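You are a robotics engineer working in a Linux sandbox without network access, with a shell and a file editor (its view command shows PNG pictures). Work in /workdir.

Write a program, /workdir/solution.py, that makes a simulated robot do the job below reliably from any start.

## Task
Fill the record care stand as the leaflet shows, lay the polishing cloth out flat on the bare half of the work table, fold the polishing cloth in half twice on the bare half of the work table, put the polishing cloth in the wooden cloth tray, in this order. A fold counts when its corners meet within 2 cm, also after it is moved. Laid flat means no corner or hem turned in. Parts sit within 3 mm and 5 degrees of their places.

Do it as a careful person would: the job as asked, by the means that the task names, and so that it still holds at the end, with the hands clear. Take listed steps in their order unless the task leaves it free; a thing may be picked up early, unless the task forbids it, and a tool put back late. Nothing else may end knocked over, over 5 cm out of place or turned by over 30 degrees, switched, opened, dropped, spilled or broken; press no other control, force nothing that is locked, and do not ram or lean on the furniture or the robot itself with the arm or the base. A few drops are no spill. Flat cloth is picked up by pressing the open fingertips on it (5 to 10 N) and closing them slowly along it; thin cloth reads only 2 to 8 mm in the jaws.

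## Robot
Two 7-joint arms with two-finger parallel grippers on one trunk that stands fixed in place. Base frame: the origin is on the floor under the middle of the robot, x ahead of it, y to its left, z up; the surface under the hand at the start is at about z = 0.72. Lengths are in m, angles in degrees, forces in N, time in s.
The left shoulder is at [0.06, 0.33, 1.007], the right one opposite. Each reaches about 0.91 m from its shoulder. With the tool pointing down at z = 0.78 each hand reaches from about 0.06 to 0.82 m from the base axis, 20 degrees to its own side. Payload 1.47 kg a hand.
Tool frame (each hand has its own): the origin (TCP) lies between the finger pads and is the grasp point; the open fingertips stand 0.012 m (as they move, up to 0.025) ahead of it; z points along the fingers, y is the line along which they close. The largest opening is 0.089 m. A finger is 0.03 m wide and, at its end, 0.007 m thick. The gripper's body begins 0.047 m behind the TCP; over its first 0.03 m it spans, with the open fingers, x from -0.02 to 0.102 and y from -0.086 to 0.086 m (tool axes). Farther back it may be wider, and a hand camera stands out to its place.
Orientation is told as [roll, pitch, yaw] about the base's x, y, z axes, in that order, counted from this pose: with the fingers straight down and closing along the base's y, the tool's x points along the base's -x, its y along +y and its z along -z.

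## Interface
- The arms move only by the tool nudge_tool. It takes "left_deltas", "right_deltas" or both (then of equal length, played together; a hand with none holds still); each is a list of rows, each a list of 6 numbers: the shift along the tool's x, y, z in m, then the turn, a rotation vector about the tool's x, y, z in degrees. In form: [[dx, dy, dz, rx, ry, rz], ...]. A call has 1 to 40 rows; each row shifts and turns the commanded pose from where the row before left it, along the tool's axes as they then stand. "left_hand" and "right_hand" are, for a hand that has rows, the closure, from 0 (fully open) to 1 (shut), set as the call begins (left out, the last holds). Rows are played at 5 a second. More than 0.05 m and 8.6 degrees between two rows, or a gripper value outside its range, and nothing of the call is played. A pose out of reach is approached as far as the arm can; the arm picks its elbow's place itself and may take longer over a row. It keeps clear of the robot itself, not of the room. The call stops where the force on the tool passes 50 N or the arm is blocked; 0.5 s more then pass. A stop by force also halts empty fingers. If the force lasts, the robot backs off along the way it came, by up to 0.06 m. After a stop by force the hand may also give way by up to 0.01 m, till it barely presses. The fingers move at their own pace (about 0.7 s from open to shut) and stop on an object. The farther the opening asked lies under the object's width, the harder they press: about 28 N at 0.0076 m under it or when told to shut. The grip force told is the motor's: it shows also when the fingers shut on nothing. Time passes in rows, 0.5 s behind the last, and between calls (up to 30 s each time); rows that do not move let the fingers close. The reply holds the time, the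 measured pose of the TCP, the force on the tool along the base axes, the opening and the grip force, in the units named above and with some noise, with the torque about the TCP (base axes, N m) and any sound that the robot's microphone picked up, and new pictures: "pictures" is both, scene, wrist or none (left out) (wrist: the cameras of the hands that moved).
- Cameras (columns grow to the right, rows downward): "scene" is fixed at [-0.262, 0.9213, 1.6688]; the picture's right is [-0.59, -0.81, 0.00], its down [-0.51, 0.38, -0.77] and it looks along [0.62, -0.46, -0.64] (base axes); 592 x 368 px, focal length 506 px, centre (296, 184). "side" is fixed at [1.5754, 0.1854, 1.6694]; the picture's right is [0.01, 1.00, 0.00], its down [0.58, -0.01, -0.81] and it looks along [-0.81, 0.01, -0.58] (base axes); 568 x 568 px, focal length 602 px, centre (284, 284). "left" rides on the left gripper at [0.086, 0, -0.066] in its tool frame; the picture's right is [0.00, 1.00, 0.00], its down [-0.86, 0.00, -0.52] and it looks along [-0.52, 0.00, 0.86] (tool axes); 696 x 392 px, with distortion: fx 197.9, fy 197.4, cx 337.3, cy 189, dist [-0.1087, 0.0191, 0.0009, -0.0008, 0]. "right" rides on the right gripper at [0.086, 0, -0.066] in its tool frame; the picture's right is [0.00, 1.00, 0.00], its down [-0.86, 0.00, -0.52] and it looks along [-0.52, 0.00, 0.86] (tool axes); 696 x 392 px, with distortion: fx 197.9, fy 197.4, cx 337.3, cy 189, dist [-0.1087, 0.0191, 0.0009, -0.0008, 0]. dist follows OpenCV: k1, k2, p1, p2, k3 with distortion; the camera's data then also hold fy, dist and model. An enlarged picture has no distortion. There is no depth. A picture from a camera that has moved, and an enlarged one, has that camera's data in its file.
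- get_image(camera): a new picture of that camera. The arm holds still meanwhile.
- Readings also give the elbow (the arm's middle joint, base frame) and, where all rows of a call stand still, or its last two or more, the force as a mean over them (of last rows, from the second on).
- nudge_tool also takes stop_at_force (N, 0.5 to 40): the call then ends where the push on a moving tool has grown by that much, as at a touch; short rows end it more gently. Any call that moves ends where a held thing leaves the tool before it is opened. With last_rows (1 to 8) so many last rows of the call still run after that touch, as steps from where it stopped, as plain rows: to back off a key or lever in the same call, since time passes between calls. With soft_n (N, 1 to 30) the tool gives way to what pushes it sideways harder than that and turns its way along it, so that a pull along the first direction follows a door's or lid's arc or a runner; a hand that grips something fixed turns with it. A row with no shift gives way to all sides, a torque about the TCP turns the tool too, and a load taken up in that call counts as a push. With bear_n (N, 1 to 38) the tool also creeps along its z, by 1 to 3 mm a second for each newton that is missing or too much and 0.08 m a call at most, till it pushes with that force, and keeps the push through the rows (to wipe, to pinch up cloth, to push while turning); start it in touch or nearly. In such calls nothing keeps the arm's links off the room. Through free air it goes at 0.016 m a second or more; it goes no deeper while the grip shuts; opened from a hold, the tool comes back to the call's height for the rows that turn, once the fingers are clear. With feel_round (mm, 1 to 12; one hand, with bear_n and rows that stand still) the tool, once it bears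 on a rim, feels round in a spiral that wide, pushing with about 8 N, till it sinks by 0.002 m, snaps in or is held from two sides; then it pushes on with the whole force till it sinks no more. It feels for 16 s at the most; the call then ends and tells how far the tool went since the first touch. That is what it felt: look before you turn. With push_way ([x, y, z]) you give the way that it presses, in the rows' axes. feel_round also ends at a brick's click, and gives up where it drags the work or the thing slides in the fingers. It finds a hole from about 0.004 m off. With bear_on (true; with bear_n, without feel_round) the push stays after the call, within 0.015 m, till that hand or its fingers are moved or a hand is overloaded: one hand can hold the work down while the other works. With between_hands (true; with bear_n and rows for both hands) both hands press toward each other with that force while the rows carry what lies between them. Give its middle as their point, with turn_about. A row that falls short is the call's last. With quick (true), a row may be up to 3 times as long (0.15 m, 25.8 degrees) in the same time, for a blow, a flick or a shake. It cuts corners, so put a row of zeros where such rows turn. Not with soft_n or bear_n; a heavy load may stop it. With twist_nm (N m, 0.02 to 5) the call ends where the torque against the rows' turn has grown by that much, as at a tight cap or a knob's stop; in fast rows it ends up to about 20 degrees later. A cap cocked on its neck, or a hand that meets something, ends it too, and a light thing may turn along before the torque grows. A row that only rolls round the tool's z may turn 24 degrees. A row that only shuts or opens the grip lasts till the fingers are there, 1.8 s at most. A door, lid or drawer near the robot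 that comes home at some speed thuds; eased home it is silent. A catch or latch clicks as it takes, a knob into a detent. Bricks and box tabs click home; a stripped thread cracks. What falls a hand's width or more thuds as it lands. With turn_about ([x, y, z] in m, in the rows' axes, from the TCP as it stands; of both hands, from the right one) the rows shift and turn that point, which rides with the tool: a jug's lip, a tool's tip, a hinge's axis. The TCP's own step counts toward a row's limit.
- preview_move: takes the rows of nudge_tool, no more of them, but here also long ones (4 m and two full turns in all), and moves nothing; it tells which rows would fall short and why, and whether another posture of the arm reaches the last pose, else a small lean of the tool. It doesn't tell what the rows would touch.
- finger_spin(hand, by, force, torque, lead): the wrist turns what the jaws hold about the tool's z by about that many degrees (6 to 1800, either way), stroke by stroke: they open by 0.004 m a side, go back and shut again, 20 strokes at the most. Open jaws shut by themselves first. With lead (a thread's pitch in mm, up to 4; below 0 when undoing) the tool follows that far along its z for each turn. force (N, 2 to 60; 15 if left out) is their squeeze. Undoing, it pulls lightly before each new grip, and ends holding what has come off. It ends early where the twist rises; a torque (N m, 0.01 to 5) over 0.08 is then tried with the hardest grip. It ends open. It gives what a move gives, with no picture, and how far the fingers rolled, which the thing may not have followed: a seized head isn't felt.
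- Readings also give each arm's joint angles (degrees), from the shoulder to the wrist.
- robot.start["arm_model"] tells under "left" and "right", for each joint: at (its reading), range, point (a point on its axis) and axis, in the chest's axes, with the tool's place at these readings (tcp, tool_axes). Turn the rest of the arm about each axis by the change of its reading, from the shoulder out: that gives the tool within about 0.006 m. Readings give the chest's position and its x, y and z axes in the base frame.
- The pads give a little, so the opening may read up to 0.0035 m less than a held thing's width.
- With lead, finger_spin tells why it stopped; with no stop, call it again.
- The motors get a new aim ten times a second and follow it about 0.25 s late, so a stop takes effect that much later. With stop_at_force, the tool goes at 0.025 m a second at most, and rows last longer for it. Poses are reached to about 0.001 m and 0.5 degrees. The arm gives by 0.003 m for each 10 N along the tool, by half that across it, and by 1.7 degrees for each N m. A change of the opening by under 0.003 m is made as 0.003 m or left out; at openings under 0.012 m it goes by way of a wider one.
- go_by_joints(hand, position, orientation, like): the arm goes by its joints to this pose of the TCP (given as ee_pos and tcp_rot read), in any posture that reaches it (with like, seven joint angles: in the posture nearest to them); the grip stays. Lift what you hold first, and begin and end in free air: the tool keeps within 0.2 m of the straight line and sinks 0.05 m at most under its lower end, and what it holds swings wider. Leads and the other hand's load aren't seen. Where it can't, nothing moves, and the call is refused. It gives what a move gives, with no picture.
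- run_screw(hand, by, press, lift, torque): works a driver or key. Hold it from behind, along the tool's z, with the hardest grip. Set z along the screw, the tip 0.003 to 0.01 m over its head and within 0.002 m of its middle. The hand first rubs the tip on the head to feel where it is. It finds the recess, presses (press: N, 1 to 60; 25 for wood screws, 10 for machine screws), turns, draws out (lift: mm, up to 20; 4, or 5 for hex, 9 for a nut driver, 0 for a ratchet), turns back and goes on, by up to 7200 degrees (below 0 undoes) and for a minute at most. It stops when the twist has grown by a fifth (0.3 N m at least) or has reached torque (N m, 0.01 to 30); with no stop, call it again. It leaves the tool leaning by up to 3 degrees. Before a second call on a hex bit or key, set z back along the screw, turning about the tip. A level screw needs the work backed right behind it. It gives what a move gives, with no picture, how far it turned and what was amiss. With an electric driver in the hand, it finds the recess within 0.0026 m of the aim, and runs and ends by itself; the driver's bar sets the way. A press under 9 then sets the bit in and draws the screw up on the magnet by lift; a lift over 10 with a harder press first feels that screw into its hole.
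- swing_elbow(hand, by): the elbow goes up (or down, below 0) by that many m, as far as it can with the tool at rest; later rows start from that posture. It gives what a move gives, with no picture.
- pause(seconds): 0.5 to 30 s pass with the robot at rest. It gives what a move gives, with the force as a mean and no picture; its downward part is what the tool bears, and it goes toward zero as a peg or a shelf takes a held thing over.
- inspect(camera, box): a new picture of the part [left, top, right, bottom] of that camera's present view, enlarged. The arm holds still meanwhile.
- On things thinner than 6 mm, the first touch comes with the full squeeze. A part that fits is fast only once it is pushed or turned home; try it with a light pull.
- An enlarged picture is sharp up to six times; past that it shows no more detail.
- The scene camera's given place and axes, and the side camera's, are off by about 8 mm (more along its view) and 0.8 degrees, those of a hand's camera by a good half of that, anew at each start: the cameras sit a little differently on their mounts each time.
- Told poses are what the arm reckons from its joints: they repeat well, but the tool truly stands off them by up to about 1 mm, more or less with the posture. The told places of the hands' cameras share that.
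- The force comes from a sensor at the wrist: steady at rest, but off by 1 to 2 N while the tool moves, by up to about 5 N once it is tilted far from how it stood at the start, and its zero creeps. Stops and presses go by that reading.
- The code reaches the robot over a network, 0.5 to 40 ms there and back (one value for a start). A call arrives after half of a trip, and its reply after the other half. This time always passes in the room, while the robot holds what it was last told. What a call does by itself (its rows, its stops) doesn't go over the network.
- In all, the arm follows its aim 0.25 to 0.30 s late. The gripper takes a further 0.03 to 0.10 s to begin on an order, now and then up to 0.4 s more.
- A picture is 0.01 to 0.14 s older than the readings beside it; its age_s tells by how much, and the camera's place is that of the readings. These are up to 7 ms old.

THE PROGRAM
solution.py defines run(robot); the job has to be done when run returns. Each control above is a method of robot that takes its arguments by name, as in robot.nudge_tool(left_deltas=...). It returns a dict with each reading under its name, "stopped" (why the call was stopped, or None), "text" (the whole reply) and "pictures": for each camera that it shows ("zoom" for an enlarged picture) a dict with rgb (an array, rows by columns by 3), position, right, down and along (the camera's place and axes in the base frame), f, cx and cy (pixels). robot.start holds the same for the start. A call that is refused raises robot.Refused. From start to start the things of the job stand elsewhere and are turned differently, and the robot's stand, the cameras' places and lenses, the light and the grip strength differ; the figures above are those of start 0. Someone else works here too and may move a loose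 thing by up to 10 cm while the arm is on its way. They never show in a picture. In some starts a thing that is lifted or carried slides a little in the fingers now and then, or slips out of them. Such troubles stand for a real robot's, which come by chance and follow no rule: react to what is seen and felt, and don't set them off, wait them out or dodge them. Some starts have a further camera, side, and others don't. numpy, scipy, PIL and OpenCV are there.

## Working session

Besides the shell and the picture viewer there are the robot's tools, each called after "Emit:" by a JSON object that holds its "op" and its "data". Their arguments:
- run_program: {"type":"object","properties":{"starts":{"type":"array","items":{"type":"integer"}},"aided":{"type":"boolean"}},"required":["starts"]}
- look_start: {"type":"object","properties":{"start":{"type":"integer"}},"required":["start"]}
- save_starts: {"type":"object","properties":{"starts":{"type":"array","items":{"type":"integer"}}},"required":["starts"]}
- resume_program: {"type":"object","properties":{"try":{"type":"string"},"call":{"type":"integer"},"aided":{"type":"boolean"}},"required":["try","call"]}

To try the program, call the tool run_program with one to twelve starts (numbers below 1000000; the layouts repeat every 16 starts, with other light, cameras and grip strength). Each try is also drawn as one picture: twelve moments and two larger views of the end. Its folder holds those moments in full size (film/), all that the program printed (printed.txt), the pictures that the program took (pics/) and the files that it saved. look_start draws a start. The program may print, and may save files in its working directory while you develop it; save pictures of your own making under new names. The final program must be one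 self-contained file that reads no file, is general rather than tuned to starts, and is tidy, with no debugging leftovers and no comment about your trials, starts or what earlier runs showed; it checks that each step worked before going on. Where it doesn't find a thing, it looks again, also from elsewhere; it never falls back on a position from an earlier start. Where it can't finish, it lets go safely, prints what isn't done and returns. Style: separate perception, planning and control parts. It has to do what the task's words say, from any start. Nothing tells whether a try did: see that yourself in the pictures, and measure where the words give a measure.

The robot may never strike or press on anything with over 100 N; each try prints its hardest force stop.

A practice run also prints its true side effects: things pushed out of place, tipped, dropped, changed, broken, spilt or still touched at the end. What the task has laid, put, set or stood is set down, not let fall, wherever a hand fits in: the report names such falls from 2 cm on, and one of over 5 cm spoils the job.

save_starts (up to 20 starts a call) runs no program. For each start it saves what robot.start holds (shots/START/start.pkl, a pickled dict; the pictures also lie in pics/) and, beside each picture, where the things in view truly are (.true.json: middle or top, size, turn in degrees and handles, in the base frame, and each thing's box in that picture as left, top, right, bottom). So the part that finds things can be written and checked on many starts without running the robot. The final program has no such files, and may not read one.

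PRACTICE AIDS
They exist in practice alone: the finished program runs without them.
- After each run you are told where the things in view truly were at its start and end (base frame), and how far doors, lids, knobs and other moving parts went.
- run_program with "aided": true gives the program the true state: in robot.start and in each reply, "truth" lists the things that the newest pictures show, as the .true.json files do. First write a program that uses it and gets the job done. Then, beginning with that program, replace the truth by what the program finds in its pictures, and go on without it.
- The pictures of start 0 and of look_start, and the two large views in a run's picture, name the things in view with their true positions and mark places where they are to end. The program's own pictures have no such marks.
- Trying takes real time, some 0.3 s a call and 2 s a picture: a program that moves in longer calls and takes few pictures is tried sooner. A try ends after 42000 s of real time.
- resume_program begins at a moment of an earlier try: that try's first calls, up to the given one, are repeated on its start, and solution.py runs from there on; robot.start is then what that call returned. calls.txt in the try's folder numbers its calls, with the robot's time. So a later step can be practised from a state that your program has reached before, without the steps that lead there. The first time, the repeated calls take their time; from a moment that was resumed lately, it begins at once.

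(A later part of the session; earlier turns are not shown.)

```bash
cd /workdir && ls && cat xp.py && cat e2.py && cat src/i_cloth.py
```

```text
__pycache__
al.py
build.py
cache
cal_test.py
col.py
colstat.py
dbg.py
dev.py
dims.json
dims.py
e1.py
e2.py
e3.py
e_flat.py
ed.py
fl.py
jw.py
kin.py
last.py
lg.sh
lib.py
ll.sh
lq.sh
mock.py
mont.py
oc.py
ortho.py
p1.py
p2.py
pick.py
pics
runs
shots
show.py
solution.py
sq.py
src
src_ctx10
src_ctx11
src_ctx12
src_ctx13
src_ctx8
st.sh
start0
summ.py
t.py
t1.py
t2.py
t3.py
v
xf.py
xp.py
xq.py
# ---- experiment helpers (dev only) ----
import os as _os, pickle as _pk, re as _re
START = int(_re.search(r'start(\d+)', _os.getcwd()).group(1))
_init = Rig.__init__
def _init2(self, robot):
    f = '/workdir/cache/lens%d.pkl' % START
    if 'scene' in robot.start.get('pictures', {}) and 'left' in robot.start['pictures']:
        _pk.dump(robot.start['pictures'], open(f, 'wb'))
    else:
        robot.start['pictures'] = _pk.load(open(f, 'rb')) if _os.path.exists(f) else _pk.load(open('/workdir/shots/%d/start.pkl' % START, 'rb'))['pictures']
    _init(self, robot)
    _RIG[0] = self
    t = robot.start.get('truth')
    if t: _TRUTH.update({x['name']: x for x in (t['things'] if isinstance(t, dict) else t)})
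Rig.__init__ = _init2
def true_corners():
    c = _TRUTH['polishing cloth']; k = np.array(c['own_corners'])
    0 and log('  TRUE corners', (k * 1000).round().astype(int).tolist(), 'open', c['lies_open'], 'top', c['top_z'], 'sides', np.linalg.norm(k - np.roll(k, 1, 0), axis=1) * 1000)
    return k
def snap(rig, cam, pts, name):
    v = rig.look(cam, pts); im = v.rgb[..., ::-1].astype(np.uint8).copy()
    if 'polishing cloth' in _TRUTH:
        for i, u in enumerate(v.project(true_corners())):
            u = tuple(int(x) for x in np.clip(u, -999, 9999)); cv2.circle(im, u, 3, (0, 0, 255), 1); cv2.putText(im, str(i), (u[0] + 4, u[1] - 4), 0, .4, (255, 0, 0), 1)
    cv2.imwrite('s%03d_%s.png' % (_N[0], name), im); return v
def P(x, y, z, roll=0, pitch=0, yaw=0): return Pose([x, y, z], tool_axes(roll, pitch, yaw))
def overhead(rig, c, name, side='left', h=0.36, half=0.19):
    c = at_height(c, TABLE_Z); goal = look_pose(side, c + [-0.12, 0, h], c, 40); now = rig.pose(side)
    up = Pose(at_height(now.at, max(now.at[2], 0.9)), now.axes)
    rig.move({side: [up, *between(side, up, goal)]}); return snap(rig, side, around(c, half), name)
def xpose(s, x, y, z, pitch=0, yaw=90):
    return within_reach(s, Pose([x, y, max(z, 0.745)], turned([0, np.radians(pitch), 0]) @ tool_axes(0, 0, yaw * SIDES[s])))
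def pinch(rig, goals, gap=0.055, bear=7):
    S = list(goals)
    up = {s: Pose(at_height(rig.pose(s).at, max(rig.pose(s).at[2], 0.82)), rig.pose(s).axes) for s in S}
    rig.move({s: [up[s], Pose(at_height(g.at, 0.82), g.axes), Pose(at_height(g.at, 0.76), g.axes)] for s, g in goals.items()}, gaps=dict.fromkeys(S, gap), rest=0)
    rig.move({s: [Pose(at_height(g.at, 0.7425), g.axes)] for s, g in goals.items()}, 0.05, rest=1)
    rig.hold(S, 2, bear_n=bear); rig.hold(S, 2, 0.0, bear_n=bear)
    if max(rig.gap(s) for s in S) > 0.003: rig.hold(S, 2, 0.0, bear_n=3)
def park_right(rig): 
    now = rig.pose('right'); rig.move({'right': [Pose(at_height(now.at, max(now.at[2], 0.85)), now.axes), P(0.42, -0.25, 0.95, yaw=-70)]})
def touch(rig, goals, gap=0.02, bear=5):
    S = list(goals)
    up = {s: Pose(at_height(rig.pose(s).at, max(rig.pose(s).at[2], 0.80)), rig.pose(s).axes) for s in S}
    rig.move({s: [up[s], Pose(at_height(g.at, 0.80), g.axes), Pose(at_height(g.at, 0.765), g.axes)] for s, g in goals.items()}, gaps=dict.fromkeys(S, gap), rest=0)
    rig.move({s: [Pose(at_height(g.at, 0.7212 + fingertip_reach(gap)), g.axes)] for s, g in goals.items()}, 0.05, rest=1)
    rig.hold(S, 2, bear_n=bear)
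def shift(rig, sides, d, speed=0.06, **k):
    return rig.move({s: [rig.pose(s).shifted(np.array(d))] for s in sides}, speed, **k)
def sidepose(s, q, theta=42, psi=0):
    axes = turned([np.radians(-SIDES[s] * theta), 0, 0]) @ tool_axes(0, 0, -SIDES[s] * psi)
    return Pose(np.array(q) - 0.024 * axes[:, 2], axes)
def side_posture(rig, s, pose):
    rpy = Rotation.from_matrix(pose.axes @ FINGERS_DOWN).as_euler('xyz', degrees=True)
    rig.call('go_by_joints', hand=s, position=[float(x) for x in pose.at], orientation=[float(x) for x in rpy], like=[0, 5, 0, 135, 50, 60, 130])
    log(rig.readings[s + '_joint angles'])
def flat_axes(s, el, az, roll):
    k = SIDES[s]; return about_up(k * (90 - az)) @ turned([np.radians(-k * (90 - el)), 0, 0]) @ tool_axes(0, 0, 180 + k * roll)
def flatpose(s, q, el, az, roll, gap=0.0):
    """q: middle of the lower pad's tip line"""
    axes = flat_axes(s, el, az, roll); n = SIDES[s] * axes[:, 1]
    return Pose(np.array(q) + n * gap / 2 - fingertip_reach(gap) * axes[:, 2], axes)
def posture(rig, s, pose, like):
    rpy = Rotation.from_matrix(pose.axes @ FINGERS_DOWN).as_euler('xyz', degrees=True)
    rig.call('go_by_joints', hand=s, position=[float(x) for x in pose.at], orientation=[float(x) for x in rpy], like=like)
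    log(rig.readings[s + '_joint angles'])
RUN = int(_re.search(r'runs/(\d+)', _os.getcwd()).group(1))
CAP = 380
_tns0 = ClothWork.take_next_step
def _capped(self):
    if self.rig.readings['time'] > CAP + (0, 90, 200)[self.folds]: self.report(self.find_cloth()); raise Unfinished('dev time cap')
    return _tns0(self)
ClothWork.take_next_step = _capped
def run(robot):
    rig = Rig(robot); b = dev_bench(rig, True); c = ClothWork(rig, b)
    try: c.finish(); log('FINISHED')
    except Unfinished as e: log('UNFINISHED', e)
    tc()
# ======================================================================================
# The job, steps 2 to 4: the cloth
# ======================================================================================

RESTING = {"left": Pose([0.34, 0.58, 1.05], tool_axes(0, 0, 80)), "right": Pose([0.36, -0.36, 1.05], tool_axes(0, 0, -50))}
BENCH_LOOKS = (([0.07, 0.0, 0.42], 0), ([0.20, 0.10, 0.33], 25), ([0.03, 0.14, 0.44], 10))
BENCH_MIDDLE = np.array([0.18, 0.0, 0.0])
BOTH = ("left", "right")
ROUNDS = 60


class Bench:
    """The bare strip of table between the board and the tray, and the hands' moves over it. Places are given
    in its frame: from the middle of its near edge, x into the table, y to the left, z up from the top."""

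    def __init__(self, rig, board):
        self.rig = rig
        self.board = board
        self.frame = Pose(at_height(board.world([-0.2, -0.33, 0]), TABLE_Z), board.axes)
        self.tray = None
        self.width = 0.0
        self.holding = set()
        self.free_torques = {}

    def survey(self):
        """Finds the table's edge and the tray, and centres the frame between the tray and the board."""
        for eye, yaw in BENCH_LOOKS:
            self.bring_camera(eye, [0.12, 0, 0], yaw)
            view = self.rig.look("left", self.frame.world([[x, y, 0] for x in (-0.08, 0.3) for y in (-0.5, 0.25)]))
            edge = find_table_edge(view, self.board)
            self.tray = edge and find_tray(view, edge)
            if self.tray:
                right, left = edge.local(self.tray.skin(0.05))[:, 1].max(), edge.local(self.board.skin(0.05))[:, 1].min()
                self.frame, self.width = edge.carrying(Pose([0, (left + right) / 2, 0])), left - right
                return
        raise Unfinished("the table's edge and the wooden cloth tray weren't found")

    def tray_lane(self):
        """The tray's middle, with x pointing from the bare strip into the tray."""
        tray = self.frame.relative(self.tray)
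        return Pose(tray.at, about_up(wrapped(heading(tray.axes[:, 0]), 90) - 90))

    # ---- looking ----

    def bring_camera(self, eye, target, yaw):
        pose = look_pose("left", self.frame.world(eye), self.frame.world(target), heading(self.frame.axes[:, 0]) + yaw)
        self.travel({"left": pose} if self.holding else {"left": pose, "right": RESTING["right"]}, 0.18, {"left": 0.0})

    def view(self, look, middle):
        """A view of the table about a middle, from one of the BENCH_LOOKS or from part of the way toward that middle."""
        eye, yaw = BENCH_LOOKS[look]
        self.bring_camera(eye + 0.45 * middle * LEFTWARD, middle + AHEAD * 0.02, yaw)
        return self.rig.look("left", self.frame.world(middle + [[x, y, 0] for x in (-0.21, 0.2) for y in (-0.27, 0.27)]))

    def follow_tray(self):
        """Brings the tray's place up to date."""
        view = self.rig.look("left", around(self.tray.at, 0.22))
        tray = fit_tray(view, self.tray) or find_tray(view, self.frame)
        if tray is None:
            self.survey()
        else:
            self.tray = tray

    def obstacles(self):
        """What a hand has to keep off besides the table: the board with its load, and a hand that holds the cloth."""
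        return [Body(LADEN_BOARD, self.board.at, self.board.axes), *map(self.rig.hand, self.holding)]

    # ---- moving ----

    def move(self, paths, *pace, **options):
        stopped = self.rig.move(paths, *pace, **options)
        if stopped:
            raise Setback(stopped)

    def tip(self, side):
        return self.frame.local(fingertips(self.rig.pose(side), self.rig.gap(side)))

    def travel(self, goals, height, gaps=None):
        """Takes hands to their goals, with the TCP at least so high over the table on the way."""
        paths = {}
        for side, goal in goals.items():
            ends = [within_reach(side, Pose(at_height(pose.at, max(pose.at[2], TABLE_Z + height)), pose.axes))
                    for pose in (self.rig.pose(side), goal)]
            paths[side] = [ends[0], *(within_reach(side, pose) for pose in between(side, *ends)), goal]
        longest = max(map(len, paths.values()))
        self.move({side: [path[round(k * (len(path) - 1) / (longest - 1))] for k in range(longest)] for side, path in paths.items()},
                  0.22, gaps, 1)

    def rest(self, *sides):
        self.travel({side: RESTING[side] for side in sides}, 0.2)

    def lead(self, tracks, speed, stance=None, **options):
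        """Leads the fingertips of each hand along its track, in a stance or else with the yaw that it has."""
        def axes(side, point):
            return self.frame.axes @ tool_axes(0, 0, stance[side]) if side in (stance or ()) else upright(side, self.rig.pose(side), point)

        return self.rig.move({side: [tip_pose(side, point, axes(side, point)) for point in self.frame.world(track)]
                              for side, track in tracks.items()}, speed, **options)

    def carry(self, tracks, speed, stance=None, **options):
        """Leads hands that hold the cloth, and makes sure that they still do."""
        stopped = self.lead(tracks, speed, stance, **options)
        if stopped:
            raise Setback(stopped)
        self.check_hold()

    def check_hold(self):
        if any(self.rig.gap(side) < 0.00015 for side in self.holding):
            raise Setback("the fingers don't hold the cloth")

    def hover(self, poses, gap, clear=0.004, outline=None):
        """Brings the fingertips down to just over each hand's pose, making sure that the cloth still has its outline."""
        over = {side: pose.shifted(UP * 0.035) for side, pose in poses.items()}
        if len(poses) == 2:
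            room = max(0.26 - apart(*(pose.at for pose in poses.values())), 0) / 2 * self.frame.axes[:, 1]
            over = {side: pose.shifted(SIDES[side] * room) for side, pose in over.items()}
        self.travel(over, 0.09, dict.fromkeys(poses, gap))
        if outline and outline.disagreement(self.rig.look(next(iter(poses)))) > 0.001:
            raise Setback("the cloth has been moved")
        self.move({side: [pose.shifted(UP * 0.03)] for side, pose in poses.items()}, 0.07, rest=0)
        self.lower(poses, clear)

    def lower(self, poses, clear=0.004):
        """Lowers hands to just over their poses, and notes the torques that they feel in free air."""
        self.move({side: [pose.shifted(UP * clear)] for side, pose in poses.items()}, 0.07)
        self.free_torques.update({side: self.rig.torque(side) for side in poses})

    def touch(self, poses, gap, force, clear=0.004):
        """Brings the fingertips down at each hand's pose till they bear on the cloth."""
        self.hover(poses, gap, clear)
        self.bear(list(poses), force)

    def bear(self, sides, force):
        for _ in range(10):
            self.rig.hold(sides, 2, bear_n=force)
            if all(self.rig.force(side)[2] > 0.5 * force for side in sides):
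                if any(self.tip(side)[2] > 0.03 for side in sides):
                    break
                return
        raise Setback("the fingertips don't bear on the cloth")

    def imbalance(self, side):
        """The torque by which one fingertip bears more than the other."""
        return (self.rig.torque(side) - self.free_torques[side])[0]

    def level(self, sides, force, gap=None):
        """Rolls hands that bear on the cloth so that both fingertips press alike, while the fingers go to the opening gap."""
        rows = {side: [[0.0, 0.0, 0.0, float(np.clip(3.0 * self.imbalance(side), -0.7, 0.7)), 0.0, 0.0], [0.0] * 6, [0.0] * 6] for side in sides}
        self.rig.play(rows, None if gap is None else dict.fromkeys(sides, gap), bear_n=force)

    def bear_evenly(self, sides, force):
        self.bear(sides, force)
        for _ in range(3):
            if max(abs(self.imbalance(side)) / self.rig.gap(side) for side in sides) < 0.15 * force:
                break
            self.level(sides, force)

    def gather(self, sides, opening, force=PINCH_FORCE):
        """Presses the open fingertips on the cloth and shuts them along it, step by step."""
        self.holding.update(sides)
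        self.bear_evenly(sides, force)
        for gap in (*np.arange(opening - 0.008, 0.02, -0.008), 0.0):
            self.level(sides, force, gap)
        self.check_hold()

    def firm_up(self, side, force):
        """Shuts the fingers anew on the ridge that they have raised, if they don't squeeze it."""
        for _ in range(2):
            if self.rig.grip(side) < 15:
                self.rig.hold([side], 1, bear_n=force)
            if self.rig.grip(side) >= 15:
                break
            for gap in (0.014, 0.0):
                self.rig.hold([side], 2, gap, bear_n=force)

    def pinch(self, poses, opening, clear=0.004, outline=None, force=PINCH_FORCE):
        """Pinches the cloth up at each hand's pose and lifts it a little."""
        self.hover(poses, opening, clear, outline)
        self.gather(list(poses), opening, force)
        if list(poses) == ["left"]:
            self.firm_up("left", force)
        self.move({side: [self.rig.pose(side).shifted(UP * 0.025)] for side in poses}, 0.08, rest=0)
        self.check_hold()

    def open(self, sides, gap):
        self.rig.hold(sides, 2, gap)
        self.holding.difference_update(sides)

    def let_go(self, sides, gap=0.04, sweep=(0, 0, 0)):
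        """Opens the fingers where they are, sweeps them aside and lifts them out of the cloth."""
        self.open(sides, gap)
< truncated lines 326-447 >
...tch(self, stance=None):
        """Draws the hands apart till the cloth between them is taut. Returns the span at which they can carry it."""
        middle = self.midway()
        self.bench.lead({side: [middle + sign * 0.17 * LEFTWARD] for side, sign in SIDES.items()}, 0.05, stance, rest=0, stop_at_force=2.5)
        self.bench.check_hold()
        return self.span() - 0.006

    def spread_by(self, grip):
        """Takes a grip with the left hand, stretches the cloth between both hands and combs it over the table's edge.
        The right hand keeps hold."""
        bench = self.bench
        pose = grip_pose("left", bench.frame.carrying(grip), CREASE_OPENING, bench.obstacles())
        if pose is None:
            raise Setback("the cloth is out of reach")
        bench.pinch({"left": pose}, CREASE_OPENING, 0.006, force=8)
        self.peek('second')
        span = self.span() - 0.005
        bench.carry({side: [at_height(bench.tip(side), 0.1), [0.1, sign * span / 2, 0.33]] for side, sign in SIDES.items()},
                    0.17, {"left": WIDE["left"]})
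        self.carry_both([[-0.05, 0, 0.33], [-0.05, 0, 0.2], [0.04, 0, 0.08], [0.14, 0, 0.04], [0.29, 0, 0.03], [0.3, 0, 0.015]],
                        self.stretch(), 0.17)
        bench.let_go(["left"])

    def spread(self, outline):
        """Opens the cloth out, so that a hem lies open on its near side."""
        bench = self.bench
        self.take_by(tip_grips(self.observe((0, 1), outline.middle), bench.tray_lane(), self.tail), 0.007)
        self.tail = -AHEAD
        self.trail([[0.15, -0.2, 0.1], [0.15, -0.31, 0.05]])
        outline = self.observe()
        grip = shoulder_grip(outline, bench.tip("right"), range(-45, 46))
        self.note(outline, grip)
        if grip is None:
            self.tangles += 1
            bench.rest("left")
            self.lay_out()
            return
        self.tangles = 0
        self.spread_by(grip)
        outline = self.observe()
        grip = None if open_side(outline, 180) else shoulder_grip(outline, bench.tip("right"), range(10, 70))
        self.note(outline, grip)
        if grip is not None:
            self.spread_by(grip)
        bench.let_go(["right"])

    def turn_over(self, pinches, stance):
        """Lifts the cloth by its near hem and lays it on its other face, combing it over the table's edge."""
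        self.bench.pinch(pinches, CREASE_OPENING)
        self.carry_both([at_height(self.midway(), 0.06), [0.1, 0, 0.26], [-0.05, 0, 0.26], [-0.05, 0, 0.15], [0.04, 0, 0.06],
                         [0.27, 0, 0.025], [0.285, 0, 0.015]], self.span() - 0.002, 0.15, stance)
        self.bench.let_go(BOTH)

    def lay_by_near_hem(self, pinches, stance):
        """Lifts the cloth by its near hem and lays it down toward the robot till that hem hangs over the table's edge.
        One hand after the other lets go and presses on the far part, and then both draw the hem back over the edge."""
        bench = self.bench
        bench.pinch(pinches, CREASE_OPENING, force=8)
        self.peek('hem')
        span = self.span() - 0.002
        self.carry_both([self.midway() + [0.01, 0, 0.03], [0.2, 0, 0.2], [0.28, 0, 0.25]], span, 0.15, stance)
        if span < 0.25:
            span = self.stretch(stance)
        self.carry_both([[0.315, 0, 0.25]], span, 0.15, stance)
        self.carry_both([[0.31, 0, 0.232], [0.27, 0, 0.222], [0.23, 0, 0.207], [0.19, 0, 0.18], [0.08, 0, 0.075], [0.02, 0, 0.05],
                         [-0.022, 0, 0.046], [-0.02, 0, 0.02], [-0.014, 0, 0.008]], span, 0.12, stance)
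        for side, sign in SIDES.items():
            bench.let_go([side], 0.03, [-0.012, 0, 0])
            bench.press({side: [0.14, sign * 0.13, 0]})
        bench.slide({side: [0.262, sign * 0.13, 0] for side, sign in SIDES.items()})
        bench.lift_off(BOTH)

    def pull_in(self, outline):
        """Slides cloth that hangs over the table's edge onto the table."""
        start = outline.centre + AHEAD * 0.04
        self.bench.press({"left": start})
        self.bench.slide({"left": [start[0] + np.clip(0.33 - outline.points[:, 0].max(), 0.02, 0.08), 0, 0]})
        self.bench.lift_off(["left"])

    def smooth(self, outline, square):
        """Slides the near hem over the table's edge, which opens what is tucked under there. Then one hand after
        the other goes to a far corner, and both draw these corners apart and pull the cloth back by them."""
        bench, points = self.bench, square.local(outline.points)
        near = points[:, 0].min()
        slid = Pose([-0.055 - near, 0, 0])
        holds = {side: [near + 0.085, sign * 0.13, 0] for side, sign in SIDES.items()}
        bench.press({side: square.world(hold) for side, hold in holds.items()})
        bench.slide({side: slid.world(hold) for side, hold in holds.items()})
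        corners = {side: slid.world(points[(points @ [1, sign, 0]).argmax()] - [0.012, sign * 0.002, 0]) for side, sign in SIDES.items()}
        for side in BOTH:
            bench.press({side: corners[side]})
        self.peek('corners')
        for pull in (0, 0.322 - max(corner[0] for corner in corners.values())):
            bench.slide({side: [corners[side][0] + pull, sign * (HALF + 0.001), 0] for side, sign in SIDES.items()})
        bench.lift_off(BOTH)

    def bring_near(self, outline, side):
        """Turns and shifts the cloth so that a side of it lies along the table's edge. The far side takes two such turns."""
        if abs(heading(side.axes[:, 0])) > 125:
            side = Pose(outline.centre, side.axes @ about_up(90)).carrying(Pose(-HALF * AHEAD))
        turn = -heading(side.axes[:, 0])
        self.bench.shift_cloth(Pose(outline.centre, side.axes), Pose(side.local(outline.centre) + 0.025 * AHEAD))
        self.remedies = [(remedy, way + turn) for remedy, way in self.remedies]

    def has_tried(self, remedy, side):
        return any(name == remedy and abs(wrapped(way - heading(side.axes[:, 0]))) < 45 for name, way in self.remedies)

    def flatten(self, outline, square):
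        """Treats the next side that calls for it: by smoothing if the cloth is nearly square, else by lifting it there.
        When all have been treated, it goes on with the other face of a nearly square cloth, or else spreads it anew."""
        is_square = faults(outline, square).max() < 0.045
        remedy, sides = ("smooth", faulty_sides(outline, square)) if is_square else ("lift", open_sides(outline))
        sides = [side for side in sides if not self.has_tried(remedy, side)]
        pinches, latest = hem_pinches(self.bench.frame, outline), [name for name, _ in self.remedies[-3:]]
        if outline.points[:, 0].min() < 0.001 and "pull" not in latest:
            self.remedies.append(("pull", 0))
            self.pull_in(outline)
        elif sides and is_square and abs(heading(sides[0].axes[:, 0])) < 12:
            self.remedies.append(("smooth", 0))
            self.smooth(outline, square)
        elif sides and not is_square and abs(heading(sides[0].axes[:, 0])) < 45 and pinches:
            self.lay_by_near_hem(*pinches)
            self.remedies = [tried for tried in self.remedies if tried[0] != "smooth"] + [("lift", 0)]
        elif sides and latest.count("turn") < 3:
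            self.remedies.append(("turn", 0))
            self.bring_near(outline, sides[0])
        elif is_square and pinches and self.remedies[:1] and self.remedies[0][0] != "over":
            self.turn_over(*pinches)
            self.remedies = [("over", 0)]
        elif self.tangles > 1:
            self.remedies = []
            self.loosen(outline)
        else:
            self.remedies = []
            self.spread(outline)
            self.remedies = [("lift", 180)]

    # ---- folding ----

    def fold_first(self, outline, square):
        """Lifts the cloth by its middle line, so that it hangs in half, and combs it over the table's edge as it lays it down."""
        bench = self.bench
        pinches = paired_pinches(bench.frame, square, CLOTH_SIDE - 2 * SIDE_INSET, WIDE)
        if not pinches:
            self.shift(square, Pose([HALF + 0.015, 0, 0]))
            return
        bench.pinch(pinches, CREASE_OPENING, outline=outline)
        span = self.span() - 0.001
        self.carry_both([at_height(self.midway(), 0.06), at_height(self.midway(), 0.16), [-0.04, 0, 0.16]], span, 0.15, WIDE)
        self.carry_both([[-0.04, 0, 0.06], [0.0, 0, 0.03], [0.05, 0, 0.012], [0.16, 0, 0.005]], span, 0.12, WIDE)
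        bench.open(BOTH, 0.018)
        self.folds, self.crease, self.remedies = 1, 0.0, []
        self.carry_both([[0.165, 0, 0.014], [0.183, 0, 0.012], [0.191, 0, 0.0015]], span, 0.06, WIDE)
        bench.lift_off(BOTH)

    def fold_second(self, outline, strip):
        """Folds the strip in the same way. The right hand pinches the first crease, which has both layers, and lifts it
        to a tent, so that the left hand can gather both layers beside the hems."""
        bench = self.bench
        line = bench.frame.carrying(strip).carrying(Pose(np.zeros(3), about_up(90)))
        ridge, gathering = close_pinch("right", line, -0.07, CREASE_OPENING), close_pinch("left", line, 0.05, GATHER_OPENING)
        bench.hover({"left": gathering.shifted(UP * 0.016), "right": ridge}, CREASE_OPENING, outline=outline)
        bench.gather(["right"], CREASE_OPENING, 15)
        self.peek('ridge')
        ridge = self.rig.pose("right")
        gathering = gathering.shifted(line.axes[:, 0] * line.local(fingertips(ridge))[0])
        for attempt, force in enumerate((PINCH_FORCE, 14, 14)):
            if attempt:
                self.rig.hold(["left"], 4, 0.08, bear_n=PINCH_FORCE)
                bench.move({"right": [ridge.shifted(UP * 0.01)], "left": [gathering.shifted(UP * 0.03)]}, 0.06, rest=0)
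            bench.move({"right": [ridge.shifted(UP * 0.03)], "left": [gathering.shifted(UP * 0.03)]}, 0.06, {"left": GATHER_OPENING})
            self.peek('tent')
            bench.lower({"left": gathering})
            bench.gather(["left"], GATHER_OPENING, force)
            length = outline.later_length(self.rig.look("left"), line.carrying(Pose(LEFTWARD * 0.05))) - self.rig.gap("left")
            self.peek('pinched', length)
            if abs(length - GATHERED_LENGTH) < 0.0055:
                break
        span, middle, lane = self.span() - 0.001, at_height(self.midway(), 0), self.midway() * LEFTWARD
        self.carry_both([middle + UP * 0.06, middle + UP * 0.15, lane + [-0.04, 0, 0.15]], span, 0.15, CLOSE, 0.0165)
        self.carry_both(lane + [[-0.04, 0, 0.05], [0.0, 0, 0.025], [0.05, 0, 0.008], [0.15, 0, 0.004]], span, 0.12, CLOSE, 0.0165)
        bench.open(BOTH, 0.018)
        self.folds, self.crease, self.remedies = 2, 0.0, []
        self.carry_both([self.midway() + UP * 0.06], span, 0.15, CLOSE)
        self.carry_both([self.midway() + UP * 0.04], 0.28, 0.2, CLOSE)

    def take_crease(self, outline, packet):
        """Takes the twice folded cloth with the right hand by the middle of its last crease."""
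        bench = self.bench
        bench.rest("left")
        bench.hover({"right": bench.frame.carrying(crease_pinch(packet))}, EDGE_OPENING, 0.005, outline)
        bench.bear(["right"], 5)
        bench.holding.add("right")
        for gap in (EDGE_OPENING - 0.012, 0.0):
            self.rig.hold(["right"], 2, gap, bear_n=5)
        self.peek('taken')
        if not 0.0013 < self.rig.gap("right") < 0.008:
            bench.let_go(["right"], EDGE_OPENING)
            raise Setback("the fingers haven't taken the crease")

    def settle(self, outline, packet):
        """Lets the twice folded cloth hang by its last crease and combs it once more, which brings its layers in line."""
        self.take_crease(outline, packet)
        lane = self.bench.tip("right") * LEFTWARD
        track = lane + [[0.12, 0, 0.11], [0.05, 0, 0.16], [-0.04, 0, 0.16], [-0.04, 0, 0.07], [0.0, 0, 0.045], [0.1, 0, 0.025], [0.19, 0, 0.008]]
        self.bench.carry({"right": [self.bench.tip("right") + UP * 0.03, *track]}, 0.12, {"right": WIDE["right"]})
        self.remedies.append(("settle", 0))
        self.bench.let_go(["right"], 0.024)

    def shift(self, pose, goal):
        self.bench.shift_cloth(pose, goal)
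        self.crease = heading(goal.axes[:, 0])

    # ---- putting away ----

    def put_away(self, outline, packet):
        """Takes the folded cloth by its last crease and draws it over the rim into the tray."""
        bench, tray = self.bench, self.bench.tray_lane()
        self.take_crease(outline, packet)
        rim, end, stance = -TRAY_ROOM / 2, HALF / 2 - 0.014, heading(tray.axes[:, 0]) - 90
        track = [[rim - 0.015, 0, 0.045], [rim + 0.03, 0, 0.045], [0, 0, 0.03], [end - 0.003, 0, 0.018], [end, 0, 0.012]]
        bench.carry({"right": [bench.tip("right") + 0.012 * packet.axes[:, 0] + UP * 0.025, *tray.world(track)]}, 0.08, {"right": stance})
        self.is_put = True
        bench.let_go(["right"], 0.024)

    # ---- the order of things ----

    def take_next_step(self):
        """Looks how the cloth lies and takes the step that is due. Returns whether all is done."""
        outline = self.find_cloth()
        self.report(outline)
        if self.folds == 2:
            self.bench.follow_tray()
            if lies_in_tray(outline, self.bench.tray_lane()):
                return True
        folded = find_folded(outline, self.folds, self.crease) if self.folds and not self.is_put else None
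        if self.folds == 2 and not self.remedies and outline.area < 0.29 * CLOTH_SIDE ** 2:
            self.settle(outline, fit_oblong(outline, SIZES[2], self.crease))
        elif folded is None:
            if self.folds:
                self.folds, self.is_put, self.remedies, self.tangles = 0, False, [], self.folds
            square = fit_oblong(outline, SIZES[0])
            if faults(outline, square).max() < FLAT_WITHIN:
                self.fold_first(outline, square)
            else:
                self.flatten(outline, square)
        elif self.folds == 1:
            goal = Pose([HALF + 0.018, -0.04, 0], about_up(-90))
            if lies_at(folded, goal, 0.015, 4):
                self.fold_second(outline, folded)
            else:
                self.shift(folded, goal)
        else:
            goal = self.bench.tray_lane().carrying(Pose([-(TRAY_ROOM + HALF) / 2 - 0.04, 0, 0]))
            if lies_at(folded, goal, 0.015, 6):
                self.put_away(outline, folded)
            else:
                self.shift(folded, goal)
        return False

    def finish(self):
        trouble = "the cloth doesn't come to lie as it should"
        for _ in range(ROUNDS):
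            try:
                if self.take_next_step():
                    return
                self.setbacks = 0
            except Setback as setback:
                trouble = str(setback)
                self.setbacks += 1
                self.bench.withdraw()
        raise Unfinished(trouble)
```

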